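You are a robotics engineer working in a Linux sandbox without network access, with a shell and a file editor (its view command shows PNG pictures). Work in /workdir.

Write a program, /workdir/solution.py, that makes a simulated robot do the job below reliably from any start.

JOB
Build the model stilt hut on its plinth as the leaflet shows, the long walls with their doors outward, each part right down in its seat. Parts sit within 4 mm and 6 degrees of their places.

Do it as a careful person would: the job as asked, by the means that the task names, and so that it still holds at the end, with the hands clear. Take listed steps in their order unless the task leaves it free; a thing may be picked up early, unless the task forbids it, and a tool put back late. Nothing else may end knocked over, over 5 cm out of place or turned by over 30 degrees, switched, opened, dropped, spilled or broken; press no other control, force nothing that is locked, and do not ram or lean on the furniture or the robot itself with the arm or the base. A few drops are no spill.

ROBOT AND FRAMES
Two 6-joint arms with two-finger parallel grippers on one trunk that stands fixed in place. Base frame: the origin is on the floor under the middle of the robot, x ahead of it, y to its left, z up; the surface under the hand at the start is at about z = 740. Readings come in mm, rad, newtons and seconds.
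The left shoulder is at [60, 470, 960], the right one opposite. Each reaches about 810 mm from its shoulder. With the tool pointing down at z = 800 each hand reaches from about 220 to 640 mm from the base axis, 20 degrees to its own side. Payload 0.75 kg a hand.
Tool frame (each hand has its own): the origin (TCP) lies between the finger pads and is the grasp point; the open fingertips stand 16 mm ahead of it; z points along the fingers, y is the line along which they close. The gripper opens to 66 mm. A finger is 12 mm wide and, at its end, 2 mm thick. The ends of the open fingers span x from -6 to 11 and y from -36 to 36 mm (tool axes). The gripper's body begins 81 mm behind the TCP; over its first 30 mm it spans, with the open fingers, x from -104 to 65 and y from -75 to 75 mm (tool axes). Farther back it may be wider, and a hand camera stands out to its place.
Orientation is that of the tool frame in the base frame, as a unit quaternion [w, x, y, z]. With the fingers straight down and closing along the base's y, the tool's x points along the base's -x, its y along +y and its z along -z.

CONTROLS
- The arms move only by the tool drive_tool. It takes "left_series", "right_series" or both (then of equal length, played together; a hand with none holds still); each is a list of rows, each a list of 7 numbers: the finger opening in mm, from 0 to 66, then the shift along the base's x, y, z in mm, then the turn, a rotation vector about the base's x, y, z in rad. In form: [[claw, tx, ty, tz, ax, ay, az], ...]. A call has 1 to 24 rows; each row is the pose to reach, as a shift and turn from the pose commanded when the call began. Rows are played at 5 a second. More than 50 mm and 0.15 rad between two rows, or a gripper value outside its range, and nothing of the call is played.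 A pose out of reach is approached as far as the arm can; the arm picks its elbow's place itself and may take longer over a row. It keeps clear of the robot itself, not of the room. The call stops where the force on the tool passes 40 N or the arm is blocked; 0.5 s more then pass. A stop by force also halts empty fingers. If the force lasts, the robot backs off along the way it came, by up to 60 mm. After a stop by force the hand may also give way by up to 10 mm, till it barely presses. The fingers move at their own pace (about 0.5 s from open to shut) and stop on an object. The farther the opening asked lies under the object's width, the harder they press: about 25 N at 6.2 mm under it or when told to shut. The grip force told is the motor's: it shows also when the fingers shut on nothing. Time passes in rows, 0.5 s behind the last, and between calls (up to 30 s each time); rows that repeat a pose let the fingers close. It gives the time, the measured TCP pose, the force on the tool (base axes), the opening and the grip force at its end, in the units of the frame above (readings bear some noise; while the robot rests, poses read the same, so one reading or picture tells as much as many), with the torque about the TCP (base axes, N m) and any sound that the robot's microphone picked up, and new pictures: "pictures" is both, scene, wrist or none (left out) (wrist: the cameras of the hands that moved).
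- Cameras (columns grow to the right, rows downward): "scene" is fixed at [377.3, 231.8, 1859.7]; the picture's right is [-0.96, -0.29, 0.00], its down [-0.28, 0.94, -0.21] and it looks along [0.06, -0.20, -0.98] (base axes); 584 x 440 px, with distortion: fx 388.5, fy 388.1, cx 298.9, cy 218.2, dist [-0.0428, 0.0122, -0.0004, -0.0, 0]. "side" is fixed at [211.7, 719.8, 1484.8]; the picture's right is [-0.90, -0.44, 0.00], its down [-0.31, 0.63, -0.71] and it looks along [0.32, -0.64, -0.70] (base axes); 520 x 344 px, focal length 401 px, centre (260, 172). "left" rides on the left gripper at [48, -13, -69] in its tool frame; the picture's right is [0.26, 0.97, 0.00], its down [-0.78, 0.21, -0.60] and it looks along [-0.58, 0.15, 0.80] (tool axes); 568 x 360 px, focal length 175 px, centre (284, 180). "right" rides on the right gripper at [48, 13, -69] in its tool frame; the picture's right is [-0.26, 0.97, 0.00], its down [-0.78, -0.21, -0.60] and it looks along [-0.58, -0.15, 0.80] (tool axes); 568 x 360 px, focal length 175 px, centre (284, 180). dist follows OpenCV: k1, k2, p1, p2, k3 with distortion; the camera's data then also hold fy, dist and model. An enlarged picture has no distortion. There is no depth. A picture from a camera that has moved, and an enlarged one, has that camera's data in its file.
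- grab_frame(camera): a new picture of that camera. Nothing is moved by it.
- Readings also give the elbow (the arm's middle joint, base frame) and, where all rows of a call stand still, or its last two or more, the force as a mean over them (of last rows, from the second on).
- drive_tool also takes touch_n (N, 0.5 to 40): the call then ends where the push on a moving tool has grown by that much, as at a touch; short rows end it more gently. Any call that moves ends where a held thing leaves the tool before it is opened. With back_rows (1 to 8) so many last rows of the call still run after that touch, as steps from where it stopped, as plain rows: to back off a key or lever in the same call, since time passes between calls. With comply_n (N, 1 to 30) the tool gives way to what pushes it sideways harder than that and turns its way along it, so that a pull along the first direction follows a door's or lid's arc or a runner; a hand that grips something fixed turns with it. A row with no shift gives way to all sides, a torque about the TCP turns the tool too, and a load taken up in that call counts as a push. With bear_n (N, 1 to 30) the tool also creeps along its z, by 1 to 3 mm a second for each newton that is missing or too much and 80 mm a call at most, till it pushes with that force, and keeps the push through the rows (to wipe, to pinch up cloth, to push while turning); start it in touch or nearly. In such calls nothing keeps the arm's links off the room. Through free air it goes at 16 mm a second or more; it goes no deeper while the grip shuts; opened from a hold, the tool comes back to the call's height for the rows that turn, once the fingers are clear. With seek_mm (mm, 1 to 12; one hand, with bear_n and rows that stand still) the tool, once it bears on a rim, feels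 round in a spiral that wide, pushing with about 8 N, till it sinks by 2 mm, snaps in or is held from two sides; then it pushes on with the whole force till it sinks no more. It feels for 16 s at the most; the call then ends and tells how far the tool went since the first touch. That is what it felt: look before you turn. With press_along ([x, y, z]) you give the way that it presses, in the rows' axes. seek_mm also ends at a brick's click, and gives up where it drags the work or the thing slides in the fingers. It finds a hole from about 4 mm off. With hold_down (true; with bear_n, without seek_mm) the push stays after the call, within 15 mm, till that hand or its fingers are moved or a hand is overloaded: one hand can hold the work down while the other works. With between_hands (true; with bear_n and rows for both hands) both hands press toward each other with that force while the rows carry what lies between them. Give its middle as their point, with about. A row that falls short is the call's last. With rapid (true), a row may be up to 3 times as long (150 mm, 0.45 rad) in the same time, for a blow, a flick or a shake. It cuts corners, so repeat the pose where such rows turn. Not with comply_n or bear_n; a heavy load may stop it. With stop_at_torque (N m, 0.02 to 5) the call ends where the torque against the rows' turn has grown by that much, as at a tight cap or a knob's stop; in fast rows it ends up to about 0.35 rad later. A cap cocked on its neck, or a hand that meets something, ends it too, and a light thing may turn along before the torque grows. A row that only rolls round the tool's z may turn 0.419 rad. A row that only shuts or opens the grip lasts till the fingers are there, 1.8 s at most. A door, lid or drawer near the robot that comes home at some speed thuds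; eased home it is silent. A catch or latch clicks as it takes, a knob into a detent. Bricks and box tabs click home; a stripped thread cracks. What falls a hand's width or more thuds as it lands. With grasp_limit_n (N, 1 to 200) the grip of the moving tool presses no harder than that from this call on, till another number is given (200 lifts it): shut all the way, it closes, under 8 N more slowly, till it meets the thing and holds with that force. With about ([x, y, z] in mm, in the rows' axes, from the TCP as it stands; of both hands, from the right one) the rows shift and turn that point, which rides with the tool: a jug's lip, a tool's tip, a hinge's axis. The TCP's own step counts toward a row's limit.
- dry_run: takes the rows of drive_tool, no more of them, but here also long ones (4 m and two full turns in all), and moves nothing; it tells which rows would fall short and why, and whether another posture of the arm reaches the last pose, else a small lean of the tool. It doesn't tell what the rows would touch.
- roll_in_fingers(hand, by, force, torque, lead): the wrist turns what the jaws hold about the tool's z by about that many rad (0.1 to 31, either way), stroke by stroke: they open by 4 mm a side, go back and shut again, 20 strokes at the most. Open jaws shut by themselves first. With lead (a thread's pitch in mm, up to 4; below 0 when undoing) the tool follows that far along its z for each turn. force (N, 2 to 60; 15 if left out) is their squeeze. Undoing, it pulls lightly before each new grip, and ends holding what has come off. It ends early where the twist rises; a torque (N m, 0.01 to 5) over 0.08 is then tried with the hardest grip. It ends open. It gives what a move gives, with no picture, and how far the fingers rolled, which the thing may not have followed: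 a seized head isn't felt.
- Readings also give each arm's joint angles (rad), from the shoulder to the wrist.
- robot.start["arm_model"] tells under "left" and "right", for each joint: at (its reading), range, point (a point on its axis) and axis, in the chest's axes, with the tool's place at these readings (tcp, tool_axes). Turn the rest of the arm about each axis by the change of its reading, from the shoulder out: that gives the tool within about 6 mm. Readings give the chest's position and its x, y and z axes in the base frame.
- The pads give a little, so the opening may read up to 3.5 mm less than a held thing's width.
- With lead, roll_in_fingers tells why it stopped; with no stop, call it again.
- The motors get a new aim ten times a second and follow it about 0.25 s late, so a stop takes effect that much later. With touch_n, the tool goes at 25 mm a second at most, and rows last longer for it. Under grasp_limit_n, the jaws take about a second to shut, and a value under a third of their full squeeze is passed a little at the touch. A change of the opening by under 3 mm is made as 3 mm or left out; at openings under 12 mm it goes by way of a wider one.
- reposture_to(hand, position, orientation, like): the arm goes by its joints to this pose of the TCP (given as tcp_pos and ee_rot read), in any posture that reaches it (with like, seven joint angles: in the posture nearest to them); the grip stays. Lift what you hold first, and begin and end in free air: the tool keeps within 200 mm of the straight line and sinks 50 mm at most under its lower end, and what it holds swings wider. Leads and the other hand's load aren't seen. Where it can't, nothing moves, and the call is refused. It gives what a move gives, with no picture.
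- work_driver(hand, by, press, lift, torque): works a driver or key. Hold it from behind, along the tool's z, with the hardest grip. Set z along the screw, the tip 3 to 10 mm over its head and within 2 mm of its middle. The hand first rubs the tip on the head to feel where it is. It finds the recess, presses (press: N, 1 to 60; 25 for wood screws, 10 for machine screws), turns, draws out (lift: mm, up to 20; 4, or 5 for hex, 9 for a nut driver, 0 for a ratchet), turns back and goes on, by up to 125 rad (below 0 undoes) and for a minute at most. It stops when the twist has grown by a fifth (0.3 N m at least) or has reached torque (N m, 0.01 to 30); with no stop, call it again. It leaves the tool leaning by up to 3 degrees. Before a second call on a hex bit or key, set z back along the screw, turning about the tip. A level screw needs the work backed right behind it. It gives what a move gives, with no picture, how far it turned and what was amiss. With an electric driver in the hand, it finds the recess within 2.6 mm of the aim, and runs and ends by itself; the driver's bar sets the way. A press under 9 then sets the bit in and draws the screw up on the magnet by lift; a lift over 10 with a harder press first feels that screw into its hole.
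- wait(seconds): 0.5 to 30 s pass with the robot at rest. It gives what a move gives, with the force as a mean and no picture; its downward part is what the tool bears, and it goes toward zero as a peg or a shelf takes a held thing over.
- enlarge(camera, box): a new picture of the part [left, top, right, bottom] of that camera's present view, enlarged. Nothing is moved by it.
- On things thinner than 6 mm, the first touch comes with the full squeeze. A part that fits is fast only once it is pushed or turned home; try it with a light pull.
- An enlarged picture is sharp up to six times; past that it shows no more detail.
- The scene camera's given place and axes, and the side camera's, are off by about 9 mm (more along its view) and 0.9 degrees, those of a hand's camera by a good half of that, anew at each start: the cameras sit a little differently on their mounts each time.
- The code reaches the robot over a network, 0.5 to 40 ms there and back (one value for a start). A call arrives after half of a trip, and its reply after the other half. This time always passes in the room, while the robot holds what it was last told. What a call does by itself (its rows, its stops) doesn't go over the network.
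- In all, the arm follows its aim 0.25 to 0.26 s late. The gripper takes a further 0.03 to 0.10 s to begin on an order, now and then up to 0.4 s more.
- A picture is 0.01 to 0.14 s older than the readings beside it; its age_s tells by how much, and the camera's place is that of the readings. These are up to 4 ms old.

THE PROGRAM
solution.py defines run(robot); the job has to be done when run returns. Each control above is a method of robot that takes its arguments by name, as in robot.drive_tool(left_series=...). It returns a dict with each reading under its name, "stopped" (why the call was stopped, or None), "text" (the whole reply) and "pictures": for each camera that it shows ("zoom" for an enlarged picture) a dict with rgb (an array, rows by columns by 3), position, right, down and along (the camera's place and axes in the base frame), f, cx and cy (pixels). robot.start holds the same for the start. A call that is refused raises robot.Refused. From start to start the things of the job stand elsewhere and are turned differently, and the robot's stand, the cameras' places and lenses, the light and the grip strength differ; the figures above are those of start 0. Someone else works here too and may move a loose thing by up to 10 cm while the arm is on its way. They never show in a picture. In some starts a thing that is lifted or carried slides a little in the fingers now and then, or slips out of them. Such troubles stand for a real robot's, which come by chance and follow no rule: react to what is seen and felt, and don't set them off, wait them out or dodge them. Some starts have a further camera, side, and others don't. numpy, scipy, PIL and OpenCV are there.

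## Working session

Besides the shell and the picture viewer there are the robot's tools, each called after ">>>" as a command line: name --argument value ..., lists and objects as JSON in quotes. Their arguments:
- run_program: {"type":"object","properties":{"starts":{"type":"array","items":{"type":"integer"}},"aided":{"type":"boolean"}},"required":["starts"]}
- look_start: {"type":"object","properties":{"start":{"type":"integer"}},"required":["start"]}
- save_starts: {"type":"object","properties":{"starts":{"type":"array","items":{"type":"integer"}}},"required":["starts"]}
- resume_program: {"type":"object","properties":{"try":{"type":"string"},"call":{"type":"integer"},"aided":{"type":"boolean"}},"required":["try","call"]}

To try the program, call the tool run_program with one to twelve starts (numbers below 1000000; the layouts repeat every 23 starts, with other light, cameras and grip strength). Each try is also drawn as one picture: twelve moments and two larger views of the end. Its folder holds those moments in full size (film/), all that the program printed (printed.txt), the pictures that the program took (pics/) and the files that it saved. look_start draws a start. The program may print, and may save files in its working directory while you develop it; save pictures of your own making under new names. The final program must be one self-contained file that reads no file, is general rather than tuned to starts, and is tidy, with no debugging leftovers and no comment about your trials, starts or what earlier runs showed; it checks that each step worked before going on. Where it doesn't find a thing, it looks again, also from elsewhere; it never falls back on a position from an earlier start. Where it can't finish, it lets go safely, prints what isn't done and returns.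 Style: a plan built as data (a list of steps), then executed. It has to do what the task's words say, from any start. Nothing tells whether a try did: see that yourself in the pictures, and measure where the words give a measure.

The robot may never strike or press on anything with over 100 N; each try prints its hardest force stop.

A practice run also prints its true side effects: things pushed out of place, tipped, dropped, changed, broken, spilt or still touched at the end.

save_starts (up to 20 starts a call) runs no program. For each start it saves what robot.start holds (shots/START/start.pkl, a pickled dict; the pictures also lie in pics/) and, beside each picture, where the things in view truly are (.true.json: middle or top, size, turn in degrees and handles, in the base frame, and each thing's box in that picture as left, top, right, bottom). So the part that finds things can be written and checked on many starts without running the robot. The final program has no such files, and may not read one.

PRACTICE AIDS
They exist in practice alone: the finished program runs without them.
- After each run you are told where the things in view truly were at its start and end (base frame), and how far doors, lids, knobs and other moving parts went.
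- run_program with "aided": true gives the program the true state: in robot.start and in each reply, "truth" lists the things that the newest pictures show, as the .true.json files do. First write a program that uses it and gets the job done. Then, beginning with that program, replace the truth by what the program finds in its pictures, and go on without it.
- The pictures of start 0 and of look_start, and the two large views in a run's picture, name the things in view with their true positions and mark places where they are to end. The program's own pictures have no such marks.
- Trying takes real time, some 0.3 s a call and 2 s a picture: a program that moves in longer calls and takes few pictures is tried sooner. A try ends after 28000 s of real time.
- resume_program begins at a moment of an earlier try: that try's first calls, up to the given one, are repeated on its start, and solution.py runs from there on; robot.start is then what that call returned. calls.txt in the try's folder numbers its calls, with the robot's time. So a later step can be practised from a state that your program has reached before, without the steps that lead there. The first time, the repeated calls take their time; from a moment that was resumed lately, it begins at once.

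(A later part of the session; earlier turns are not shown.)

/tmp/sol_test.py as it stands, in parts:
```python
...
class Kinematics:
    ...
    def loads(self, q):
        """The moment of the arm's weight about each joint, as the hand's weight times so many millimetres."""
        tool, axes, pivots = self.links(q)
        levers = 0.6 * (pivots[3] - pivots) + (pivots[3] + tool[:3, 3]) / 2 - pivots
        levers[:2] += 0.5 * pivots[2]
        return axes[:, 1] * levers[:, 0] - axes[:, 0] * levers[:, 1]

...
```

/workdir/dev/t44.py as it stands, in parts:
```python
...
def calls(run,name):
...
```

>>> run_program --starts '[164,166,168,170,171,172,175,176,177,178,179,181]'

```text
start 164: the program ran to its end; ended at 1079 s after 1017 calls; force stops 0; side effects: none; picture: runs/065_start164/film.png
truly, at the start (base frame, mm): hut plinth middle [469.0, -38.0, 755.0], turned -88.0 degrees; dark stilt middle [329.0, 251.0, 782.0], turned -88.0 degrees; dark stilt middle [330.0, 205.0, 782.0], turned -88.0 degrees; dark stilt middle [331.0, 159.0, 782.0], turned -88.0 degrees; dark stilt middle [332.0, 113.0, 782.0], turned -88.0 degrees; dark beam middle [469.0, 227.0, 754.0], turned 90.0 degrees; deck board middle [630.0, 312.0, 747.0], turned 18.0 degrees; long wall middle [295.0, -250.0, 768.0], turned -68.0 degrees; white end wall middle [514.0, -228.0, 764.0], turned -112.0 degrees; roof half middle [287.0, -75.0, 762.0], turned -20.0 degrees; white railing middle [419.0, -314.0, 756.0], turned -66.0 degrees; dark beam middle [272.0, 209.0, 754.0], turned -174.0 degrees; deck board middle [420.0, 367.0, 747.0], turned 84.0 degrees; long wall middle [397.0, -230.0, 768.0], turned -16.0 degrees; white end wall middle [582.0, -276.0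, 764.0], turned -105.0 degrees; roof half middle [438.0, -412.0, 762.0], turned -51.0 degrees
truly, at the end (base frame, mm): hut plinth middle [469.0, -38.0, 755.0], turned -88.0 degrees; dark stilt middle [453.0, 8.0, 784.0], turned -11.0 degrees; dark stilt middle [456.0, -76.0, 784.0], turned 166.0 degrees; dark stilt middle [537.0, 12.0, 784.0], turned -166.0 degrees; dark stilt middle [540.0, -72.0, 784.0], turned -119.0 degrees; dark beam middle [495.0, 10.0, 826.0], turned 92.0 degrees; deck board middle [468.0, -33.0, 833.0], turned -88.0 degrees; long wall middle [471.0, -33.0, 862.0], turned -87.0 degrees; white end wall middle [499.0, -74.0, 858.0], turned -87.0 degrees; roof half middle [496.0, -3.0, 906.0], turned -87.0 degrees; white railing middle [500.0, -111.0, 850.0], turned 93.0 degrees; dark beam middle [499.0, -74.0, 826.0], turned 92.0 degrees; deck board middle [526.0, -30.0, 833.0], turned 93.0 degrees; long wall middle [524.0, -30.0, 862.0], turned 93.0 degrees; white end wall middle [495.0, 10.0, 858.0], turned -88.0 degrees; roof half middle [499.0, -60.0, 906.0], turned 93.0 degrees

start 166: the program ran to its end; ended at 1290 s after 1195 calls; force stops 0; side effects: none; picture: runs/065_start166/film.png
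truly, at the start (base frame, mm): hut plinth middle [531.0, 44.0, 755.0], turned -93.0 degrees; dark stilt middle [347.0, 324.0, 782.0], turned -96.0 degrees; dark stilt middle [342.0, 279.0, 782.0], turned -96.0 degrees; dark stilt middle [337.0, 233.0, 782.0], turned -96.0 degrees; dark stilt middle [333.0, 187.0, 782.0], turned -96.0 degrees; dark beam middle [522.0, 235.0, 754.0], turned -51.0 degrees; deck board middle [622.0, 494.0, 747.0], turned 69.0 degrees; long wall middle [344.0, -233.0, 768.0], turned -95.0 degrees; white end wall middle [507.0, -139.0, 764.0], turned -71.0 degrees; roof half middle [338.0, -74.0, 762.0], turned 102.0 degrees; white railing middle [643.0, -389.0, 756.0], turned -43.0 degrees; dark beam middle [355.0, 43.0, 754.0], turned -45.0 degrees; deck board middle [489.0, 436.0, 747.0], turned -94.0 degrees; long wall middle [451.0, -160.0, 768.0], turned -84.0 degrees; white end wall middle [400.0, -224.0, 764.0], turned 84.0 degrees; roof half middle [677.0, -248.0, 762.0], turned -86.0 degrees
truly, at the end (base frame, mm): hut plinth middle [531.0, 44.0, 755.0], turned -93.0 degrees; dark stilt middle [515.0, 8.0, 784.0], turned 146.0 degrees; dark stilt middle [519.0, 91.0, 784.0], turned 162.0 degrees; dark stilt middle [599.0, 4.0, 784.0], turned -168.0 degrees; dark stilt middle [603.0, 87.0, 784.0], turned -155.0 degrees; dark beam middle [562.0, 89.0, 826.0], turned -93.0 degrees; deck board middle [531.0, 49.0, 833.0], turned -93.0 degrees; long wall middle [533.0, 48.0, 862.0], turned -93.0 degrees; white end wall middle [557.0, 6.0, 858.0], turned -92.0 degrees; roof half middle [561.0, 76.0, 906.0], turned 88.0 degrees; white railing middle [563.0, 127.0, 850.0], turned -92.0 degrees; dark beam middle [558.0, 5.0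, 826.0], turned -93.0 degrees; deck board middle [588.0, 46.0, 833.0], turned 87.0 degrees; long wall middle [586.0, 47.0, 862.0], turned 87.0 degrees; white end wall middle [562.0, 89.0, 858.0], turned -92.0 degrees; roof half middle [558.0, 19.0, 906.0], turned 88.0 degrees

start 168: the program ran to its end; ended at 1255 s after 1186 calls; force stops 0; side effects: none; picture: runs/065_start168/film.png
truly, at the start (base frame, mm): hut plinth middle [492.0, 90.0, 755.0], turned -88.0 degrees; dark stilt middle [339.0, 299.0, 782.0], turned -91.0 degrees; dark stilt middle [338.0, 253.0, 782.0], turned -91.0 degrees; dark stilt middle [337.0, 207.0, 782.0], turned -91.0 degrees; dark stilt middle [336.0, 161.0, 782.0], turned -91.0 degrees; dark beam middle [435.0, 254.0, 754.0], turned -90.0 degrees; deck board middle [613.0, 409.0, 747.0], turned -161.0 degrees; long wall middle [321.0, -176.0, 768.0], turned 96.0 degrees; white end wall middle [452.0, -69.0, 764.0], turned -107.0 degrees; roof half middle [540.0, -148.0, 762.0], turned -83.0 degrees; white railing middle [346.0, -4.0, 756.0], turned 0.0 degrees; dark beam middle [454.0, 306.0, 754.0], turned -103.0 degrees; deck board middle [369.0, 484.0, 747.0], turned 88.0 degrees; long wall middle [277.0, -24.0, 768.0], turned -81.0 degrees; white end wall middle [427.0, -120.0, 764.0], turned -103.0 degrees; roof half middle [559.0, -257.0, 762.0], turned -162.0 degrees
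truly, at the end (base frame, mm): hut plinth middle [492.0, 90.0, 755.0], turned -88.0 degrees; dark stilt middle [476.0, 136.0, 784.0], turned 34.0 degrees; dark stilt middle [479.0, 52.0, 784.0], turned 149.0 degrees; dark stilt middle [560.0, 139.0, 784.0], turned -176.0 degrees; dark stilt middle [563.0, 55.0, 784.0], turned -179.0 degrees; dark beam middle [521.0, 53.0, 826.0], turned 92.0 degrees; deck board middle [491.0, 94.0, 833.0], turned 92.0 degrees; long wall middle [546.0, 97.0, 862.0], turned 92.0 degrees; white end wall middle [521.0, 53.0, 858.0], turned -88.0 degrees; roof half middle [521.0, 67.0, 906.0], turned -87.0 degrees; white railing middle [517.0, 175.0, 850.0], turned 92.0 degrees; dark beam middle [518.0, 137.0, 826.0], turned 92.0 degrees; deck board middle [548.0, 96.0, 833.0], turned 92.0 degrees; long wall middle [493.0, 94.0, 862.0], turned -88.0 degrees; white end wall middle [518.0, 138.0, 858.0], turned -87.0 degrees; roof half middle [519.0, 123.0, 906.0], turned 92.0 degrees
seat part 13 (railing): the railing has slipped out of the fingers
seat part 13 (railing): the railing has slipped out of the fingers

start 170: the program ran to its end; ended at 2425 s after 1624 calls; force stops 0; side effects: none; picture: runs/065_start170/film.png
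truly, at the start (base frame, mm): hut plinth middle [577.0, -20.0, 755.0], turned -90.0 degrees; dark stilt middle [399.0, 255.0, 782.0], turned -97.0 degrees; dark stilt middle [393.0, 209.0, 782.0], turned -97.0 degrees; dark stilt middle [387.0, 164.0, 782.0], turned -97.0 degrees; dark stilt middle [381.0, 118.0, 782.0], turned -97.0 degrees; dark beam middle [402.0, -38.0, 754.0], turned -152.0 degrees; deck board middle [698.0, 241.0, 747.0], turned -168.0 degrees; long wall middle [404.0, -246.0, 768.0], turned -74.0 degrees; white end wall middle [673.0, -226.0, 764.0], turned -42.0 degrees; roof half middle [558.0, -403.0, 762.0], turned -144.0 degrees; white railing middle [455.0, -320.0, 756.0], turned -3.0 degrees; dark beam middle [523.0, 293.0, 754.0], turned 155.0 degrees; deck board middle [671.0, 400.0, 747.0], turned -35.0 degrees; long wall middle [507.0, -238.0, 768.0], turned -109.0 degrees; white end wall middle [575.0, -269.0, 764.0], turned -144.0 degrees; roof half middle [673.0, -363.0, 762.0], turned -5.0 degrees
truly, at the end (base frame, mm): hut plinth middle [539.0, -23.0, 755.0], turned -85.0 degrees; dark stilt middle [520.0, 22.0, 784.0], turned 171.0 degrees; dark stilt middle [527.0, -61.0, 784.0], turned 171.0 degrees; dark stilt middle [604.0, 30.0, 784.0], turned -162.0 degrees; dark stilt middle [611.0, -54.0, 784.0], turned -130.0 degrees; dark beam middle [569.0, -57.0, 826.0], turned 95.0 degrees; deck board middle [538.0, -18.0, 833.0], turned 95.0 degrees; long wall middle [669.0, -24.0, 760.0], turned 88.0 degrees; white end wall middle [459.0, 230.0, 764.0], turned 80.0 degrees; roof half middle [721.0, -33.0, 788.0], turned -88.0 degrees; white railing middle [559.0, 64.0, 850.0], turned -85.0 degrees; dark beam middle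 [563.0, 26.0, 826.0], turned -85.0 degrees; deck board middle [595.0, -13.0, 833.0], turned -85.0 degrees; long wall middle [482.0, -19.0, 777.0], turned -88.0 degrees; white end wall middle [472.0, -314.0, 764.0], turned -141.0 degrees; roof half middle [474.0, -376.0, 762.0], turned 85.0 degrees
seat part 16 (roof): the left roof half isn't right in its seat
seat part 16 (roof): the right roof half isn't right in its seat
seat part 16 (roof): the left end wall isn't right in its seat
seat part 16 (roof): the front long wall has left its seat
seat part 16 (roof): the back long wall isn't right in its seat
seat part 16 (roof): the end isn't where it was
seat part 16 (roof): no part can be brought to the place of the back long wall
seat part 16 (roof): the roof isn't where it was
seat part 16 (roof): no part can be brought to the place of the back long wall
gave up seat part 16 (roof)

start 171: the program ran to its end; ended at 1304 s after 1222 calls; force stops 0; side effects: none; picture: runs/065_start171/film.png
truly, at the start (base frame, mm): hut plinth middle [546.0, -51.0, 755.0], turned -85.0 degrees; dark stilt middle [378.0, 205.0, 782.0], turned -88.0 degrees; dark stilt middle [380.0, 159.0, 782.0], turned -88.0 degrees; dark stilt middle [382.0, 113.0, 782.0], turned -88.0 degrees; dark stilt middle [383.0, 67.0, 782.0], turned -88.0 degrees; dark beam middle [607.0, 391.0, 754.0], turned 34.0 degrees; deck board middle [521.0, 198.0, 747.0], turned -12.0 degrees; long wall middle [330.0, -352.0, 768.0], turned 76.0 degrees; white end wall middle [462.0, -252.0, 764.0], turned 163.0 degrees; roof half middle [360.0, -84.0, 762.0], turned 102.0 degrees; white railing middle [462.0, -443.0, 756.0], turned -95.0 degrees; dark beam middle [350.0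, -4.0, 754.0], turned -108.0 degrees; deck board middle [477.0, 397.0, 747.0], turned 91.0 degrees; long wall middle [386.0, -231.0, 768.0], turned -82.0 degrees; white end wall middle [566.0, -239.0, 764.0], turned -127.0 degrees; roof half middle [598.0, -337.0, 762.0], turned -131.0 degrees
truly, at the end (base frame, mm): hut plinth middle [508.0, -59.0, 755.0], turned -77.0 degrees; dark stilt middle [483.0, -17.0, 784.0], turned -171.0 degrees; dark stilt middle [503.0, -99.0, 784.0], turned -61.0 degrees; dark stilt middle [584.0, -79.0, 784.0], turned -104.0 degrees; dark beam middle [544.0, -89.0, 826.0], turned -76.0 degrees; deck board middle [507.0, -54.0, 833.0], turned -77.0 degrees; long wall middle [560.0, -41.0, 862.0], turned 104.0 degrees; white end wall middle [544.0, -89.0, 858.0], turned 103.0 degrees; roof half middle [541.0, -75.0, 906.0], turned 104.0 degrees; white railing middle [553.0, -125.0, 850.0], turned -77.0 degrees; dark beam middle [524.0, -7.0, 826.0], turned 103.0 degrees; deck board middle [562.0, -41.0, 833.0], turned 104.0 degrees; long wall middle [508.0, -54.0, 862.0], turned -76.0 degrees; white end wall middle [525.0, -7.0, 858.0], turned -76.0 degrees; roof half middle [527.0, -20.0, 906.0], turned -76.0 degrees; white railing middle [516.0, 29.0, 850.0], turned -77.0 degrees
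seat part 14 (railing): there is no room to set the railing down as it is held

start 172: the program ran to its end; ended at 1321 s after 1263 calls; force stops 0; side effects: none; picture: runs/065_start172/film.png
truly, at the start (base frame, mm): hut plinth middle [507.0, -76.0, 755.0], turned -90.0 degrees; dark stilt middle [415.0, 221.0, 782.0], turned -90.0 degrees; dark stilt middle [415.0, 175.0, 782.0], turned -90.0 degrees; dark stilt middle [415.0, 129.0, 782.0], turned -90.0 degrees; dark stilt middle [415.0, 83.0, 782.0], turned -90.0 degrees; dark beam middle [509.0, 114.0, 754.0], turned 60.0 degrees; deck board middle [582.0, 265.0, 747.0], turned -23.0 degrees; long wall middle [429.0, -309.0, 768.0], turned 86.0 degrees; white end wall middle [530.0, -239.0, 764.0], turned -95.0 degrees; roof half middle [744.0, -432.0, 762.0], turned -34.0 degrees; white railing middle [592.0, -551.0, 756.0], turned 105.0 degrees; dark beam middle [747.0, 289.0, 754.0], turned 37.0 degrees; deck board middle [496.0, 413.0, 747.0], turned 23.0 degrees; long wall middle [485.0, -323.0, 768.0], turned -102.0 degrees; white end wall middle [722.0, -337.0, 764.0], turned -19.0 degrees; roof half middle [623.0, -427.0, 762.0], turned 10.0 degrees
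truly, at the end (base frame, mm): hut plinth middle [466.0, -66.0, 755.0], turned -87.0 degrees; dark stilt middle [449.0, -20.0, 784.0], turned 169.0 degrees; dark stilt middle [454.0, -104.0, 784.0], turned -179.0 degrees; dark stilt middle [533.0, -15.0, 784.0], turned -164.0 degrees; dark stilt middle [538.0, -99.0, 784.0], turned -144.0 degrees; dark beam middle [496.0, -102.0, 826.0], turned 93.0 degrees; deck board middle [465.0, -61.0, 833.0], turned -87.0 degrees; long wall middle [520.0, -58.0, 862.0], turned 93.0 degrees; roof half middle [492.0, -31.0, 906.0], turned 93.0 degrees; white railing middle [490.0, 19.0, 850.0], turned 93.0 degrees; dark beam middle [492.0, -18.0, 826.0], turned 93.0 degrees; deck board middle [523.0, -58.0, 833.0], turned 93.0 degrees; long wall middle [467.0, -61.0, 862.0], turned -87.0 degrees; white end wall middle [492.0, -17.0, 858.0], turned 93.0 degrees; roof half middle [495.0, -88.0, 906.0], turned 93.0 degrees; white railing middle [498.0, -139.0, 850.0], turned 93.0 degrees
seat part 14 (railing): the left railing isn't right in its seat

start 175: the program ran to its end; ended at 3351 s after 1704 calls; force stops 0; side effects: none; picture: runs/065_start175/film.png
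truly, at the start (base frame, mm): hut plinth middle [478.0, -70.0, 755.0], turned -90.0 degrees; dark stilt middle [323.0, 202.0, 782.0], turned -95.0 degrees; dark stilt middle [319.0, 156.0, 782.0], turned -95.0 degrees; dark stilt middle [315.0, 110.0, 782.0], turned -95.0 degrees; dark stilt middle [311.0, 65.0, 782.0], turned -95.0 degrees; dark beam middle [461.0, 115.0, 754.0], turned 83.0 degrees; deck board middle [668.0, 231.0, 747.0], turned -2.0 degrees; long wall middle [339.0, -316.0, 768.0], turned 90.0 degrees; white end wall middle [396.0, -207.0, 764.0], turned -98.0 degrees; roof half middle [557.0, -243.0, 762.0], turned -89.0 degrees; white railing middle [676.0, -449.0, 756.0], turned 32.0 degrees; dark beam middle [300.0, -117.0, 754.0], turned -89.0 degrees; deck board middle [426.0, 374.0, 747.0], turned -130.0 degrees; long wall middle [291.0, -252.0, 768.0], turned -101.0 degrees; white end wall middle [404.0, -239.0, 764.0], turned -91.0 degrees; roof half middle [664.0, -327.0, 762.0], turned 90.0 degrees
truly, at the end (base frame, mm): hut plinth middle [478.0, -70.0, 755.0], turned -90.0 degrees; dark stilt middle [464.0, -24.0, 785.0], turned 10.0 degrees; dark stilt middle [462.0, -107.0, 785.0], turned -174.0 degrees; dark stilt middle [546.0, -21.0, 785.0], turned -149.0 degrees; dark stilt middle [546.0, -107.0, 785.0], turned -46.0 degrees; dark beam middle [502.0, -108.0, 827.0], turned 89.0 degrees; deck board middle [469.0, -22.0, 831.0], turned -106.0 degrees; long wall middle [383.0, -74.0, 775.0], turned -104.0 degrees; white end wall middle [498.0, 16.0, 835.0], turned 147.0 degrees; roof half middle [557.0, -243.0, 762.0], turned -89.0 degrees; white railing middle [493.0, 112.0, 747.0], turned -88.0 degrees; dark beam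 middle [506.0, 2.0, 817.0], turned 62.0 degrees; deck board middle [520.0, -49.0, 838.0], turned -104.0 degrees; long wall middle [628.0, -46.0, 768.0], turned 90.0 degrees; white end wall middle [375.0, 149.0, 764.0], turned 56.0 degrees; roof half middle [664.0, -327.0, 762.0], turned 90.0 degrees
seat part 7 (deck): the deck has slipped out of the fingers
seat part 13 (railing): the left railing isn't right in its seat
seat part 13 (railing): the railing doesn't sit in the fingers as it should
seat part 13 (railing): the left railing isn't right in its seat
seat part 13 (railing): the right end wall isn't right in its seat
seat part 13 (railing): the left end wall isn't right in its seat
seat part 13 (railing): the back long wall isn't right in its seat
seat part 13 (railing): the front long wall isn't right in its seat
seat part 13 (railing): the back deck board isn't right in its seat
seat part 13 (railing): the front deck board isn't right in its seat
gave up seat part 13 (railing)

start 176: the program ran to its end; ended at 1182 s after 1127 calls; force stops 0; side effects: none; picture: runs/065_start176/film.png
truly, at the start (base frame, mm): hut plinth middle [485.0, -102.0, 755.0], turned -92.0 degrees; dark stilt middle [310.0, 170.0, 782.0], turned -96.0 degrees; dark stilt middle [305.0, 124.0, 782.0], turned -96.0 degrees; dark stilt middle [300.0, 78.0, 782.0], turned -96.0 degrees; dark stilt middle [295.0, 33.0, 782.0], turned -96.0 degrees; dark beam middle [450.0, 64.0, 754.0], turned -88.0 degrees; deck board middle [501.0, 150.0, 747.0], turned 6.0 degrees; long wall middle [327.0, -279.0, 768.0], turned 103.0 degrees; white end wall middle [473.0, -327.0, 764.0], turned 176.0 degrees; roof half middle [405.0, -617.0, 762.0], turned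 -28.0 degrees; white railing middle [463.0, -426.0, 756.0], turned -90.0 degrees; dark beam middle [280.0, -89.0, 754.0], turned 5.0 degrees; deck board middle [445.0, 301.0, 747.0], turned 141.0 degrees; long wall middle [413.0, -335.0, 768.0], turned -75.0 degrees; white end wall middle [422.0, -495.0, 764.0], turned 46.0 degrees; roof half middle [624.0, -428.0, 762.0], turned 96.0 degrees
truly, at the end (base frame, mm): hut plinth middle [446.0, -86.0, 755.0], turned -89.0 degrees; dark stilt middle [431.0, -39.0, 784.0], turned 145.0 degrees; dark stilt middle [431.0, -124.0, 784.0], turned -59.0 degrees; dark stilt middle [516.0, -122.0, 784.0], turned -76.0 degrees; dark beam middle [473.0, -39.0, 826.0], turned -89.0 degrees; deck board middle [502.0, -81.0, 833.0], turned -89.0 degrees; long wall middle [447.0, -81.0, 862.0], turned -89.0 degrees; white end wall middle [473.0, -39.0, 858.0], turned 91.0 degrees; roof half middle [474.0, -110.0, 906.0], turned -89.0 degrees; white railing middle [474.0, -160.0, 850.0], turned -89.0 degrees; dark beam middle [474.0, -123.0, 826.0], turned -89.0 degrees; deck board middle [445.0, -81.0, 833.0], turned -89.0 degrees; long wall middle [500.0, -81.0, 862.0], turned 91.0 degrees; white end wall middle [474.0, -123.0, 858.0], turned -89.0 degrees; roof half middle [473.0, -52.0, 906.0], turned 91.0 degrees; white railing middle [473.0, -2.0, 850.0], turned -89.0 degrees

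start 177: the program ran to its end; ended at 1043 s after 1009 calls; force stops 0; side effects: none; picture: runs/065_start177/film.png
truly, at the start (base frame, mm): hut plinth middle [419.0, 25.0, 755.0], turned -167.0 degrees; dark stilt middle [315.0, 321.0, 782.0], turned -90.0 degrees; dark stilt middle [315.0, 275.0, 782.0], turned -90.0 degrees; dark stilt middle [315.0, 229.0, 782.0], turned -90.0 degrees; dark stilt middle [315.0, 183.0, 782.0], turned -90.0 degrees; dark beam middle [419.0, 223.0, 754.0], turned 90.0 degrees; deck board middle [461.0, 328.0, 747.0], turned -11.0 degrees; long wall middle [292.0, -187.0, 768.0], turned -82.0 degrees; white end wall middle [422.0, -146.0, 764.0], turned -78.0 degrees; roof half middle [551.0, -188.0, 762.0], turned 126.0 degrees; white railing middle [475.0, -428.0, 756.0], turned -179.0 degrees; dark beam middle [665.0, 325.0, 754.0], turned -166.0 degrees; deck board middle [481.0, 461.0, 747.0], turned -34.0 degrees; long wall middle [370.0, -179.0, 768.0], turned 95.0 degrees; white end wall middle [383.0, -303.0, 764.0], turned -124.0 degrees; roof half middle [557.0, -308.0, 762.0], turned 69.0 degrees
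truly, at the end (base frame, mm): hut plinth middle [419.0, 25.0, 755.0], turned -167.0 degrees; dark stilt middle [380.0, 31.0, 784.0], turned 117.0 degrees; dark stilt middle [398.0, -51.0, 784.0], turned 151.0 degrees; dark stilt middle [462.0, 50.0, 784.0], turned 164.0 degrees; dark stilt middle [480.0, -32.0, 784.0], turned 180.0 degrees; dark beam middle [471.0, 10.0, 826.0], turned -167.0 degrees; deck board middle [424.0, 28.0, 833.0], turned -167.0 degrees; long wall middle [424.0, 26.0, 862.0], turned -167.0 degrees; white end wall middle [389.0, -10.0, 858.0], turned 13.0 degrees; roof half middle [402.0, -6.0, 906.0], turned -167.0 degrees; white railing middle [353.0, -18.0, 850.0], turned -167.0 degrees; dark beam middle [389.0, -9.0, 826.0], turned -167.0 degrees; deck board middle [437.0, -28.0, 833.0], turned 13.0 degrees; long wall middle [436.0, -26.0, 862.0], turned 13.0 degrees; white end wall middle [471.0, 9.0, 858.0], turned -167.0 degrees; roof half middle [458.0, 7.0, 906.0], turned -167.0 degrees
seat part 8 (deck): the deck has slipped out of the fingers

start 178: the program ran to its end; ended at 1136 s after 1054 calls; force stops 0; side effects: none; picture: runs/065_start178/film.png
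truly, at the start (base frame, mm): hut plinth middle [477.0, 76.0, 755.0], turned 175.0 degrees; dark stilt middle [321.0, 310.0, 782.0], turned -91.0 degrees; dark stilt middle [320.0, 264.0, 782.0], turned -91.0 degrees; dark stilt middle [319.0, 218.0, 782.0], turned -91.0 degrees; dark stilt middle [319.0, 172.0, 782.0], turned -91.0 degrees; dark beam middle [437.0, 333.0, 754.0], turned -89.0 degrees; deck board middle [508.0, 429.0, 747.0], turned -4.0 degrees; long wall middle [305.0, -127.0, 768.0], turned -76.0 degrees; white end wall middle [424.0, -95.0, 764.0], turned -41.0 degrees; roof half middle [290.0, 7.0, 762.0], turned -75.0 degrees; white railing middle [451.0, -388.0, 756.0], turned -169.0 degrees; dark beam middle [269.0, 261.0, 754.0], turned 2.0 degrees; deck board middle [425.0, 559.0, 747.0], turned 40.0 degrees; long wall middle [363.0, -145.0, 768.0], turned 81.0 degrees; white end wall middle [519.0, -135.0, 764.0], turned 80.0 degrees; roof half middle [551.0, -246.0, 762.0], turned -10.0 degrees
truly, at the end (base frame, mm): hut plinth middle [477.0, 76.0, 755.0], turned 175.0 degrees; dark stilt middle [434.0, 10.0, 784.0], turned 144.0 degrees; dark stilt middle [441.0, 94.0, 784.0], turned 27.0 degrees; dark stilt middle [519.0, 3.0, 784.0], turned 174.0 degrees; dark stilt middle [526.0, 87.0, 784.0], turned -172.0 degrees; dark beam middle [522.0, 45.0, 826.0], turned 175.0 degrees; deck board middle [478.0, 20.0, 833.0], turned 175.0 degrees; long wall middle [478.0, 21.0, 862.0], turned -4.0 degrees; white end wall middle [438.0, 51.0, 858.0], turned -4.0 degrees; roof half middle [452.0, 50.0, 906.0], turned -4.0 degrees; white railing middle [402.0, 54.0, 850.0], turned -6.0 degrees; dark beam middle [438.0, 51.0, 826.0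], turned 175.0 degrees; deck board middle [483.0, 77.0, 833.0], turned 176.0 degrees; long wall middle [482.0, 74.0, 862.0], turned 175.0 degrees; white end wall middle [522.0, 44.0, 858.0], turned 176.0 degrees; roof half middle [509.0, 45.0, 906.0], turned -4.0 degrees
seat part 7 (deck): the deck isn't where it was

start 179: the program ran to its end; ended at 1179 s after 1126 calls; force stops 0; side effects: none; picture: runs/065_start179/film.png
truly, at the start (base frame, mm): hut plinth middle [458.0, 73.0, 755.0], turned -90.0 degrees; dark stilt middle [290.0, 380.0, 782.0], turned -93.0 degrees; dark stilt middle [287.0, 334.0, 782.0], turned -93.0 degrees; dark stilt middle [285.0, 288.0, 782.0], turned -93.0 degrees; dark stilt middle [282.0, 242.0, 782.0], turned -93.0 degrees; dark beam middle [410.0, 253.0, 754.0], turned -125.0 degrees; deck board middle [464.0, 371.0, 747.0], turned 1.0 degrees; long wall middle [318.0, -60.0, 768.0], turned -81.0 degrees; white end wall middle [431.0, -85.0, 764.0], turned 109.0 degrees; roof half middle [542.0, -124.0, 762.0], turned -91.0 degrees; white railing middle [474.0, -240.0, 756.0], turned -102.0 degrees; dark beam middle [299.0, 522.0, 754.0], turned -23.0 degrees; deck board middle [564.0, 494.0, 747.0], turned 167.0 degrees; long wall middle [369.0, -115.0, 768.0], turned -91.0 degrees; white end wall middle [448.0, -179.0, 764.0], turned 178.0 degrees; roof half middle [616.0, -228.0, 762.0], turned 129.0 degrees
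truly, at the end (base frame, mm): hut plinth middle [459.0, 73.0, 755.0], turned -90.0 degrees; dark stilt middle [444.0, 120.0, 784.0], turned 14.0 degrees; dark stilt middle [444.0, 36.0, 784.0], turned 135.0 degrees; dark stilt middle [528.0, 120.0, 784.0], turned 166.0 degrees; dark stilt middle [528.0, 36.0, 784.0], turned 166.0 degrees; dark beam middle [486.0, 120.0, 826.0], turned -89.0 degrees; deck board middle [515.0, 78.0, 833.0], turned 90.0 degrees; long wall middle [514.0, 78.0, 862.0], turned 90.0 degrees; white end wall middle [486.0, 120.0, 858.0], turned 91.0 degrees; roof half middle [487.0, 49.0, 906.0], turned -90.0 degrees; white railing middle [488.0, -1.0, 850.0], turned -90.0 degrees; dark beam middle [487.0, 36.0, 826.0], turned 91.0 degrees; deck board middle [458.0, 77.0, 833.0], turned 91.0 degrees; long wall middle [460.0, 78.0, 862.0], turned -90.0 degrees; white end wall middle [487.0, 36.0, 858.0], turned 91.0 degrees; roof half middle [487.0, 106.0, 906.0], turned 91.0 degrees

start 181: the program ran to its end; ended at 1186 s after 1099 calls; force stops 0; side effects: none; picture: runs/065_start181/film.png
truly, at the start (base frame, mm): hut plinth middle [484.0, 24.0, 755.0], turned -89.0 degrees; dark stilt middle [292.0, 340.0, 782.0], turned -93.0 degrees; dark stilt middle [290.0, 294.0, 782.0], turned -93.0 degrees; dark stilt middle [288.0, 248.0, 782.0], turned -93.0 degrees; dark stilt middle [285.0, 202.0, 782.0], turned -93.0 degrees; dark beam middle [399.0, 329.0, 754.0], turned 131.0 degrees; deck board middle [633.0, 306.0, 747.0], turned 177.0 degrees; long wall middle [301.0, -237.0, 768.0], turned -81.0 degrees; white end wall middle [520.0, -171.0, 764.0], turned -89.0 degrees; roof half middle [547.0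, -384.0, 762.0], turned 123.0 degrees; white railing middle [456.0, -278.0, 756.0], turned 123.0 degrees; dark beam middle [314.0, 39.0, 754.0], turned -9.0 degrees; deck board middle [490.0, 453.0, 747.0], turned -12.0 degrees; long wall middle [357.0, -184.0, 768.0], turned 78.0 degrees; white end wall middle [360.0, -271.0, 764.0], turned 109.0 degrees; roof half middle [416.0, -435.0, 762.0], turned -94.0 degrees
truly, at the end (base frame, mm): hut plinth middle [484.0, 25.0, 755.0], turned -89.0 degrees; dark stilt middle [468.0, 71.0, 784.0], turned 34.0 degrees; dark stilt middle [470.0, -13.0, 784.0], turned 169.0 degrees; dark stilt middle [552.0, 73.0, 784.0], turned 167.0 degrees; dark stilt middle [554.0, -11.0, 784.0], turned 33.0 degrees; dark beam middle [510.0, 72.0, 826.0], turned 92.0 degrees; deck board middle [483.0, 30.0, 833.0], turned 92.0 degrees; long wall middle [538.0, 31.0, 862.0], turned 92.0 degrees; white end wall middle [510.0, 73.0, 858.0], turned 92.0 degrees; roof half middle [513.0, 1.0, 906.0], turned 92.0 degrees; white railing middle [509.0, 110.0, 850.0], turned -89.0 degrees; dark beam middle [513.0, -12.0, 826.0], turned -88.0 degrees; deck board middle [540.0, 31.0, 833.0], turned 92.0 degrees; long wall middle [485.0, 30.0, 862.0], turned -88.0 degrees; white end wall middle [513.0, -12.0, 858.0], turned -88.0 degrees; roof half middle [511.0, 58.0, 906.0], turned 92.0 degrees
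seat part 6 (beam): the beam isn't where it was
```

```bash
cd /workdir; awk '/STEP 18 /{p=1} /TROUBLE/{if(p){n++; if(n>1) exit}} p' runs/065_start170/log.txt | grep -vE "hover|alone|  lower" | cut -c1-200 | head -110
```

```text
STEP 18 13_(railing) call 808
== right railing right cost 2.27 tilt 23.0 at [ 0.    4.53 41.06]   t 867.8
  #115 look t1231
  each []
  look railing [  0.96 227.16] vote 0.0 all [ 0.81 43.64] bias [ 0.6  -0.22  0.83 -0.04  0.07 -0.08] sd [0.87 0.9  0.05 0.05 0.05 0.29]
  #116 look t1235
  each []
  look railing [  0.89 245.52] vote 0.0 all [ 0.84 33.16] bias [ 0.44 -0.22  0.94 -0.08  0.04 -0.12] sd [0.87 0.92 0.05 0.05 0.05 0.29]
  gripped 10.9 11.7 [ 0.04  0.37  0.52 -0.01 -0.   -0.  ]
  #117 look t1249
  each []
  look railing [  0.98 250.44] vote 0.9 all [  0.93 612.92] bias [ 0.48  0.5   0.48  0.03 -0.07  0.11] sd [0.16 0.61 0.62 1.08 0.25 0.2 ]
  in hand [-0.07 -0.23 -0.08  0.2   0.61 -0.03]
  #118 look t1254
  each [('wall', True, 0.21, 16)]
  look railing [  0.97 259.2 ] vote 0.9 all [  0.9  584.68] bias [ 0.35  0.22  0.37  0.04 -0.1   0.1 ] sd [0.13 0.49 0.57 0.96 0.19 0.17]
  in hand [-0.13 -0.36  0.15  0.28  0.75 -0.08]
  peck [0. 0.] [-0.23  1.01  6.56] 6.54
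  peck [ 0.   -0.67] [-0.46 -0.98  3.53] 3.51
  #119 look t1289
  each []
  look railing [  0.98 265.84] vote 0.91 all [  0.89 604.6 ] bias [ 0.45  0.24  0.45  0.08 -0.21  0.14] sd [0.13 0.52 0.59 0.98 0.2  0.18]
  in hand [-0.06 -0.39  0.55  0.47  0.61 -0.29]
  rests 3.51 seen [[-0.4, -0.6, 4.0], [0.0, -0.6, 3.8]] least 0.0 lift 2.5
  #120 look t1306
  each []
  look railing [  0.93 488.6 ] vote 0.92 all [  0.92 680.76] bias [ 0.58  0.13  0.39  0.03 -0.25  0.16] sd [0.24 0.45 0.62 0.73 0.26 0.15]
  seated 0.93 [ 0.28 -0.    1.05 -0.39 -0.38  0.46]
STEP 19 14_(railing) call 856
== left railing right cost 5.49 tilt 57.0 at [ 0.   43.62 40.18]   t 911.5
  #121 look t1313
  each []
  look railing [  0.83 198.04] vote 0.14 all [ 0.98 92.8 ] bias [ 0.39  0.13  0.46 -0.13 -0.04  0.15] sd [0.84 0.86 0.05 0.05 0.05 0.29]
  #122 look t1316
  each []
  look railing [  0.8  189.96] vote 0.28 all [ 0.97 88.08] bias [ 0.29  0.25  0.29 -0.11  0.03  0.06] sd [0.84 0.86 0.05 0.05 0.05 0.29]
  gripped 10.9 11.7 [-0.56  0.09  0.2  -0.    0.    0.  ]
  #123 look t1336
  each []
  look railing [  0.78 213.6 ] vote 0.8 all [   0.84 1337.96] bias [ 0.66 -0.01  0.37 -0.   -0.25  0.01] sd [0.13 0.24 0.21 0.23 0.25 0.15]
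  in hand [-0.28  0.12 -0.36  0.2   0.07 -0.07]
  #124 look t1341
  each []
  look railing [  0.8  276.68] vote 0.87 all [   0.85 1261.12] bias [ 0.64  0.01  0.33  0.02 -0.27  0.02] sd [0.09 0.18 0.15 0.16 0.18 0.11]
  in hand [-0.23  0.25 -0.34  0.21 -0.04 -0.1 ]
  peck [0. 0.] [ 0.54 -0.15  5.58] 5.39
  #125 look t1349
  each []
  look railing [  0.78 283.04] vote 0.88 all [   0.86 1160.4 ] bias [ 0.92 -0.06  0.51  0.06 -0.31 -0.07] sd [0.1  0.21 0.17 0.19 0.17 0.12]
  in hand [-0.2   0.38 -0.32  0.23 -0.1  -0.14]
  rests 5.39 seen [[0.2, -0.3, 5.1], [0.5, -0.3, 5.4]] least 0.0 lift 2.5
  #126 look t1371
  each []
  look railing [  0.8  323.16] vote 0.92 all [   0.84 1264.92] bias [ 0.79  0.1   0.48  0.02 -0.27  0.04] sd [0.21 0.4  0.32 0.26 0.25 0.2 ]
  seated 0.8 [ 0.24  0.39  0.22 -0.28 -0.09  0.52]
STEP 20 rt_15_(roof) call 900
== right roof half right cost 1.4 tilt 40.0 at [ 0.    6.67 18.96]   t 959.2
  #127 look t1379
  each []
  look roof [  0.95 322.12] vote 0.96 all [  0.91 273.  ] bias [ 0.91  0.28 -0.09  0.05  0.18  0.03] sd [0.79 0.79 0.05 0.05 0.05 0.32]
  #128 look t1381
  each []
  look roof [  0.94 368.4 ] vote 0.97 all [  0.87 360.76] bias [ 0.95  0.09  0.02 -0.    0.1  -0.  ] sd [0.78 0.78 0.05 0.05 0.05 0.3 ]
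  gripped 55.4 55.7 [-0.39  0.18  0.15  0.01  0.01 -0.  ]
  #129 look t1393
  each [('railing', True, 0.58, 13)]
  look roof [  0.93 460.8 ] vote 0.98 all [ 0.84 76.92] bias [ 0.77 -0.23 -0.74 -0.1  -0.07 -0.01] sd [0.08 0.07 0.07 0.11 0.18 0.09]
  in hand [-0.02  0.17  0.54 -0.14  0.19 -0.66]
  #130 look t1398
  each []
  look roof [  0.89 460.96] vote 0.98 all [  0.9  225.24] bias [ 0.66 -0.05 -0.59 -0.34 -0.34 -0.13] sd [0.06 0.06 0.06 0.08 0.14 0.07]
  in hand [-0.02  0.13  0.56 -0.21  0.18 -0.7 ]
  peck [0. 0.] [0.26 0.54 1.98] 1.97
  #131 look t1436
  each []
  look roof [  0.88 464.44] vote 0.99 all [  0.88 246.  ] bias [ 0.38 -0.11 -0.36 -0.4  -0.34 -0.11] sd [0.07 0.07 0.07 0.1  0.15 0.08]
  in hand [-0.01  0.26  0.69  0.73  0.24 -0.71]
  rests 1.4 seen [[-0.2, -0.0, 1.3], [0.6, -0.0, 1.2]] least 0.0 lift 0.0
  #132 look t1446
  each []
  look roof [  0.88 362.6 ] vote 0.97 all [  0.82 728.84] bias [ 0.27 -0.19  0.16 -0.14 -0.26 -0.04] sd [0.32 0.28 0.38 0.21 0.34 0.19]
  seated 0.88 [ 0.03 -0.2   0.63 -0.11  0.65  0.71]
STEP 21 rt_16_(roof) call 947
== RELAY roof right cost 8.99 tilt 23.0 at [ 1.28  0.   52.7 ]   t 1002.8
  #133 look t1454
  each []
  look roof [  0.96 370.84] vote 0.97 all [0. 0.] bias [-0.17 -0.1   0.15 -0.3   0.2   0.13] sd [0.95 0.94 0.05 0.05 0.05 0.32]
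  #134 look t1457
  each []
  look roof [  0.95 375.04] vote 0.97 all [0. 0.] bias [-0.27  0.04 -0.08 -0.17  0.28  0.06] sd [0.94 0.94 0.05 0.05 0.05 0.31]
  gripped 13.0 13.6 [-0.41 -0.    1.14 -0.   -0.   -0.  ]
  #135 look t1473
  each []
  look roof [  0.9  448.84] vote 0.98 all [  0.9  489.52] bias [ 0.58 -0.16 -0.62  0.03  0.15  0.06] sd [0.07 0.05 0.11 0.09 0.13 0.08]
  in hand [-0.31 -0.04  0.15  0.06  0.34 -0.17]
  #136 look t1476
  each []
  look roof [  0.92 453.2 ] vote 0.98 all [  0.86 363.56] bias [ 0.88 -0.24 -0.56  0.21  0.35 -0.  ] sd [0.06 0.04 0.08 0.07 0.1  0.06]
  in hand [-0.28 -0.05  0.15  0.06  0.35 -0.16]
  rests 0.42
  #137 look t1485
  each []
  look roof [  0.9  454.64] vote 0.97 all [  0.89 667.24] bias [ 0.25 -0.11 -0.53  0.01  0.38  0.06] sd [0.7  0.72 0.31 0.17 0.22 0.22]
== left roof half left cost 3.01 tilt 51.0 at [ 7.48  0.   47.23]   t 1049.6
  #138 look t1493
  each []
  look roof [  0.85 188.92] vote 0.94 all [  0.88 781.2 ] bias [ 0.77  0.5  -0.44 -0.   -0.15  0.16] sd [0.77 0.82 0.58 0.53 0.57 0.35]
  #139 look t1495
  each []
  look roof [  0.86 203.2 ] vote 0.94 all [  0.89 735.16] bias [ 1.12  0.07 -0.62  0.03 -0.25  0.17] sd [0.64 0.7  0.41 0.45 0.35 0.28]
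```

```bash
cd /workdir && awk '/== left roof half left cost 3.01/{p=1} /TROUBLE/{if(p){n++; if(n>1) exit}} p' runs/065_start170/log.txt | grep -vE "alone" | cut -c1-200 | sed -n 8,90p
```

```text
  each []
  look roof [  0.86 203.2 ] vote 0.94 all [  0.89 735.16] bias [ 1.12  0.07 -0.62  0.03 -0.25  0.17] sd [0.64 0.7  0.41 0.45 0.35 0.28]
  hover 1.91 6.98
  hover 1.15 4.06
  hover 1.83 -1.7
  hover 0.69 -1.99
  hover 0.61 -2.07
  hover 0.58 -1.16
  lower 2.84 [0.26 0.61 4.42] [-0.28 -0.77 -0.47] [  4.1 -12.6  -6.4] None
  lower -0.0 [ 0.29 -0.18  2.01] [-0.54 -1.07 -0.88] [ 0.8 -3.7  3.5] None
  lower -1.5 [-1.02  0.97 -2.59] [ 0.32  0.04 -0.09] [-4.4 12.6  4.6] None
  gripped 13.0 13.6 [-2.01 -0.75  0.48  0.    0.    0.  ]
  #140 look t1518
  each []
  look roof [  0.94 175.8 ] vote 0.86 all [  0.97 135.28] bias [ 0.23  0.73 -0.1  -0.13  0.08  0.01] sd [0.21 0.19 0.27 0.25 0.38 0.22]
  in hand [-0.04 -0.29 -0.69 -0.28 -0.11  0.22]
  hover 11.37 31.24
  hover 28.44 -11.17
  hover 15.01 -7.07
  #141 look t1543
  each [('roof', True, 0.37, 126)]
  look roof [  0.62 147.28] vote 0.9 all [  0.58 230.44] bias [ 0.79  0.1  -1.56 -0.05  0.17  0.07] sd [0.31 0.14 0.39 0.21 0.62 0.21]
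  in hand [-10.06   0.17  -0.69   0.14  13.22   0.1 ]
! call 1017 drive_tool None | left joints allow a turn about the tool's z of: [5.236, -0.698] / heard: thud
  hover 14.16 -6.81
  hover 3.5 -2.92
  hover 0.9 -0.27
  hover 0.97 0.32
  lower 2.72 [0.9  0.55 4.77] [-0.14 -0.38  0.34] [-1.5  1.2  1.7] None
  lower -0.0 [ 0.3   0.11 -2.  ] [-0.26  0.14  0.36] [ 8.8 -6.3  3.3] None
  peck [0. 0.] [ 0.08 -0.31  2.3 ] 2.27
  lower -0.73 [-0.06 -0.25  2.14] [-0.68 -0.09  0.47] [13.7 -8.7  6.4] None
  lower -2.23 [-0.97  1.01  1.26] [ 0.12 -1.1   1.14] [ 16.7 -11.8   6.6] None
  lower -3.73 [-0.84  0.73  1.37] [-0.66 -1.4   1.86] [ 17.1 -11.5   8.4] None
  lower -5.23 [-1.03  1.38  1.47] [-1.6  -1.86  2.13] [ 16.2 -11.4   8.4] None
  #142 look t1568
  each [('roof', True, 0.11, 134)]
  look roof [  0.62 135.44] vote 0.91 all [  0.45 255.12] bias [ 0.79  0.1  -1.56 -0.05  0.17  0.07] sd [0.38 0.13 0.31 0.19 0.63 0.21]
  in hand [-9.76  0.21  0.05  0.25 13.96 -0.06]
  rests 1.2 seen [[0.0, 0.4, 1.5], [1.8, 0.4, 3.0]] least 0.0 lift 0.0
  #143 look t1578
  each [('roof', True, 0.07, 147), ('wall', True, 0.1, 36), ('railing', True, 0.62, 205), ('end', True, 0.42, 46)]
  look roof [  0.63 161.24] vote 0.64 all [  0.55 678.68] bias [ 0.58  0.13 -0.54 -0.22  0.17 -0.09] sd [0.51 0.4  0.92 0.46 0.62 0.48]
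  seated 0.63 [-13.84  -3.36  -5.32  -1.61   5.17   0.77]
  #144 look t1586
  each [('plinth', False, 0.63, 119), ('roof', True, 0.16, 136), ('railing', True, 0.56, 26)]
  look roof [  0.25 297.64] vote 0.03 all [  0.59 541.48] bias [0. 0. 0. 0. 0. 0.] sd [0.52 0.31 0.83 0.55 0.95 0.46]
  seated 0.25 [0. 0. 0. 0. 0. 0.]
  #145 look t1588
  each [('plinth', False, 0.61, 119), ('roof', True, 0.23, 146), ('beam', True, 0.0, 29), ('wall', True, 0.05, 41), ('wall', True, 0.06, 14), ('railing', True, 0.51, 24)]
  look roof [  0.27 266.52] vote 0.02 all [  0.52 636.32] bias [0. 0. 0. 0. 0. 0.] sd [0.57 0.31 1.04 0.78 1.11 0.54]
  seated 0.27 [0. 0. 0. 0. 0. 0.]
  #146 look t1594
  each [('plinth', False, 0.54, 155), ('roof', True, 0.12, 119), ('wall', True, 0.14, 22), ('wall', True, 0.32, 46), ('end', True, 0.3, 29)]
  look roof [  0.35 337.04] vote 0.54 all [  0.34 384.2 ] bias [0. 0. 0. 0. 0. 0.] sd [0.43 0.33 0.55 0.31 0.36 0.25]
  seated 0.35 [0. 0. 0. 0. 0. 0.]
TROUBLE the left roof half isn't right in its seat
  plinth 0.92 [0.94 2.32 0.01 0.01 0.02 0.46]
  #147 review t1605
== examine roof [574.47   7.3  883.29]
  #148 look t1610
  each [('plinth', False, 0.39, 52), ('deck', True, 0.41, 11), ('roof', True, 0.17, 105), ('wall', True, 0.13, 57), ('wall', True, 0.14, 172), ('railing', True, 0.65, 48), ('end', True, 0.23, 145)]
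  look roof [  0.4  309.68] vote 0.5 all [  0.26 614.72] bias [0. 0. 0. 0. 0. 0.] sd [0.73 0.83 0.05 0.05 0.05 0.32]
  refuted
roof [(1.3, 577, -8, 861, 90, 'r'), (1.29, 576, -8, 861, 90, 'r'), (1.27, 576, -8, 861, 90, 'r')]
  #149 review t1614
== suspect right roof half
  #150 look t1623
  each [('wall', True, 0.24, 60), ('wall', True, 0.27, 39)]
  look roof [  0.28 408.12] vote -0.58 all [  0.66 382.32] bias [0. 0. 0. 0. 0. 0.] sd [0.47 0.38 0.52 0.24 0.34 0.28]
  seated 0.28 [0. 0. 0. 0. 0. 0.]
  #151 look t1628
  each [('plinth', False, 0.63, 66), ('wall', True, 0.04, 55), ('wall', True, 0.13, 28), ('end', True, 0.1, 18)]
  look roof [  0.3  393.48] vote -0.71 all [  0.63 404.48] bias [0. 0. 0. 0. 0. 0.] sd [0.4  0.33 0.51 0.35 0.38 0.34]
  seated 0.0 [0. 0. 0. 0. 0. 0.]
  #152 look t1629
  each [('wall', True, 0.03, 57), ('wall', True, 0.12, 28), ('end', True, 0.08, 17)]
  look roof [  0.3  393.52] vote -0.72 all [  0.64 402.4 ] bias [0. 0. 0. 0. 0. 0.] sd [0.39 0.33 0.5  0.33 0.36 0.33]
  seated 0.0 [0. 0. 0. 0. 0. 0.]
  #153 look t1634
  each [('wall', True, 0.39, 49), ('wall', True, 0.19, 22)]
  look roof [  0.27 421.32] vote -0.6 all [  0.73 328.48] bias [0. 0. 0. 0. 0. 0.] sd [0.39 0.33 0.49 0.24 0.33 0.23]
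  seated 0.27 [0. 0. 0. 0. 0. 0.]
```

```bash
cd /workdir && python3 - <<'E'
import json,numpy as np
np.set_printoptions(precision=3,suppress=True,linewidth=200)
for l in open('runs/065_start170/calls.jsonl'):
    n,k,a,r,st=json.loads(l)
    if 1005<=n<=1022 and k=='drive_tool':
        rows=np.array(a['left_series'])
        print(n,len(rows),rows[-1].round(2),np.array(r['left_tcp_pos']),np.array(r['left_joint angles']),np.array(r['left_contact_force']))
    elif 1005<=n<=1022: print(n,k)
E
cat dev/t43.py
```

```text
1005 4 [ 0.   -0.02 -0.   34.81 -0.02 -0.01  0.  ] [371.5 -12.3 807. ] [ 1.26   0.85   0.     1.386 -1.176  0.946 -1.182] [  4.7 -13.8  -9.8]
1006 24 [  0.    21.64  11.1  175.53  -0.51   0.2    0.48] [394.6  -3.4 995.5] [ 1.169  0.581  0.     1.105 -0.717  1.21  -1.145] [-5.6 13.4 -2.9]
1007 24 [  0.    80.51 -11.17 -23.97  -1.39   0.85   2.44] [474.7 -14.5 967.3] [0.803 0.757 0.    0.792 0.211 1.14  1.016] [-16.1  14.9  -4.2]
1008 19 [ 0.   58.61  9.92 -5.7  -0.5   0.91  1.  ] [535.1  -7.9 969.4] [0.618 0.843 0.    0.782 0.745 1.    1.969] [ 9.  -6.6  6.2]
1009 grab_frame
1010 enlarge
1011 9 [  0.    25.5   22.45 -22.86   0.    -0.01  -0.  ] [544.6  -4.4 969.1] [0.593 0.876 0.    0.74  0.799 1.021 1.897] [-9.4  2.4 13.3]
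1012 1 [  0.     7.25  14.89 -12.67   0.04   0.03   0.02] [553.1   7.2 968.2] [0.574 0.876 0.    0.737 0.785 1.033 1.899] [-13.    6.2  15.7]
1013 1 [ 0.    2.56  3.94 -8.93  0.05  0.    0.03] [573.1  36.6 926.4] [0.538 0.916 0.    0.75  0.693 1.03  2.   ] [1.2 0.3 5.7]
1014 1 [  0.    -7.62 -11.68   6.87  -0.07  -0.02  -0.07] [567.   27.5 930. ] [0.541 0.918 0.    0.756 0.761 1.03  1.876] [ 4.4 -3.1  2.6]
1015 grab_frame
1016 enlarge
1017 2 [ 0.    3.04  0.06  5.52  0.23 -0.01  0.09] [565.2  23.6 930.1] [0.611 1.004 0.    0.49  0.421 1.197 2.203] [ 7.5 -5.   1.2]
1018 1 [ 0.   -8.29 -8.96  3.05 -0.03  0.03 -0.07] [557.6  15.1 933.5] [0.611 1.091 0.    0.316 0.468 1.309 2.189] [-11.9   7.8  -1.9]
1019 1 [ 0.    3.56  0.43  0.92  0.   -0.01  0.01] [560.5  14.6 936.3] [0.611 1.131 0.    0.229 0.457 1.34  2.21 ] [-3.2  1.4  1.4]
1020 1 [ 0.   -0.92 -1.93  3.12 -0.01  0.    0.  ] [560.2  13.1 936.8] [0.611 1.143 0.    0.202 0.464 1.349 2.217] [-0.2  0.   1. ]
1021 1 [ 0.    1.33  1.68 -4.73  0.01 -0.    0.  ] [561.2  14.3 935.9] [0.611 1.122 0.    0.248 0.457 1.328 2.21 ] [-1.5  1.2  1.7]
1022 1 [ 0.   -1.64 -0.74 -2.09 -0.    0.   -0.01] [560.9  14.1 929. ] [0.611 1.11  0.    0.295 0.468 1.302 2.196] [ 8.8 -6.3  3.3]
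"load a checkpoint offline"
import sys,time; sys.path.insert(0,'/workdir/dev')
from m11_build import *
import harness,tracing; tracing.quiet[0]=True
class Dummy:
    class Refused(Exception): pass
def ck(run,step): return harness.load(Dummy(),'/workdir/runs/%s/ck%02d.pkl'%(run,step))[0]
def top(b,name,extra=()):
    k=1.0; im=np.full((760,1400,3),255,np.uint8); P=lambda p:np.c_[700-p[:,1],900-p[:,0]].astype(np.int32)
    for t in [b.site.table]+sorted(b.site.things,key=lambda t:t.middle[2])+list(extra):
        h=cv2.convexHull(P(t.corners)); c=PALETTE[t.shape.solids[0].material][::-1].tolist()
        if t in extra: cv2.polylines(im,[h],True,(255,0,255),1)
        else: cv2.fillConvexPoly(im,h,c); cv2.polylines(im,[h],True,(0,0,0),1)
    cv2.imwrite('/workdir/v/'+name,im)
if __name__=='__main__':
    b=ck('044_start46',12); p=b.planner; s=b.site
    print(s.table.world[:3,3],yaw_of(s.table.world)/DEG,s.plinth.world[:3,3])
    seat=b.in_order(b.stages)[0]; part=s.named('deck')[0]; relief=b.hands[0].relief(part)
    fin=p.finals(seat,relief)
    for h,g in fin.items(): print(h.name,g.costs,[round(lean_of(-t)/DEG) for t in g.tools])
    pl=p.free_places(part,STANDING); print(len(pl))
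    takes={h:g.varied() for h,g in p.takes(part,STANDING,relief,False).items()}
    a=p.best_at(pl,relief,takes)[0]; c=p.best_at(pl,relief,fin)[0]; ok=np.isfinite(a+c); print(np.isfinite(a).sum(),np.isfinite(c).sum(),ok.sum(),np.sort((a+c)[ok])[:20])
    top(b,'a.png',[Body('deck',part.shape,m) for m in pl[ok][:40]])
```

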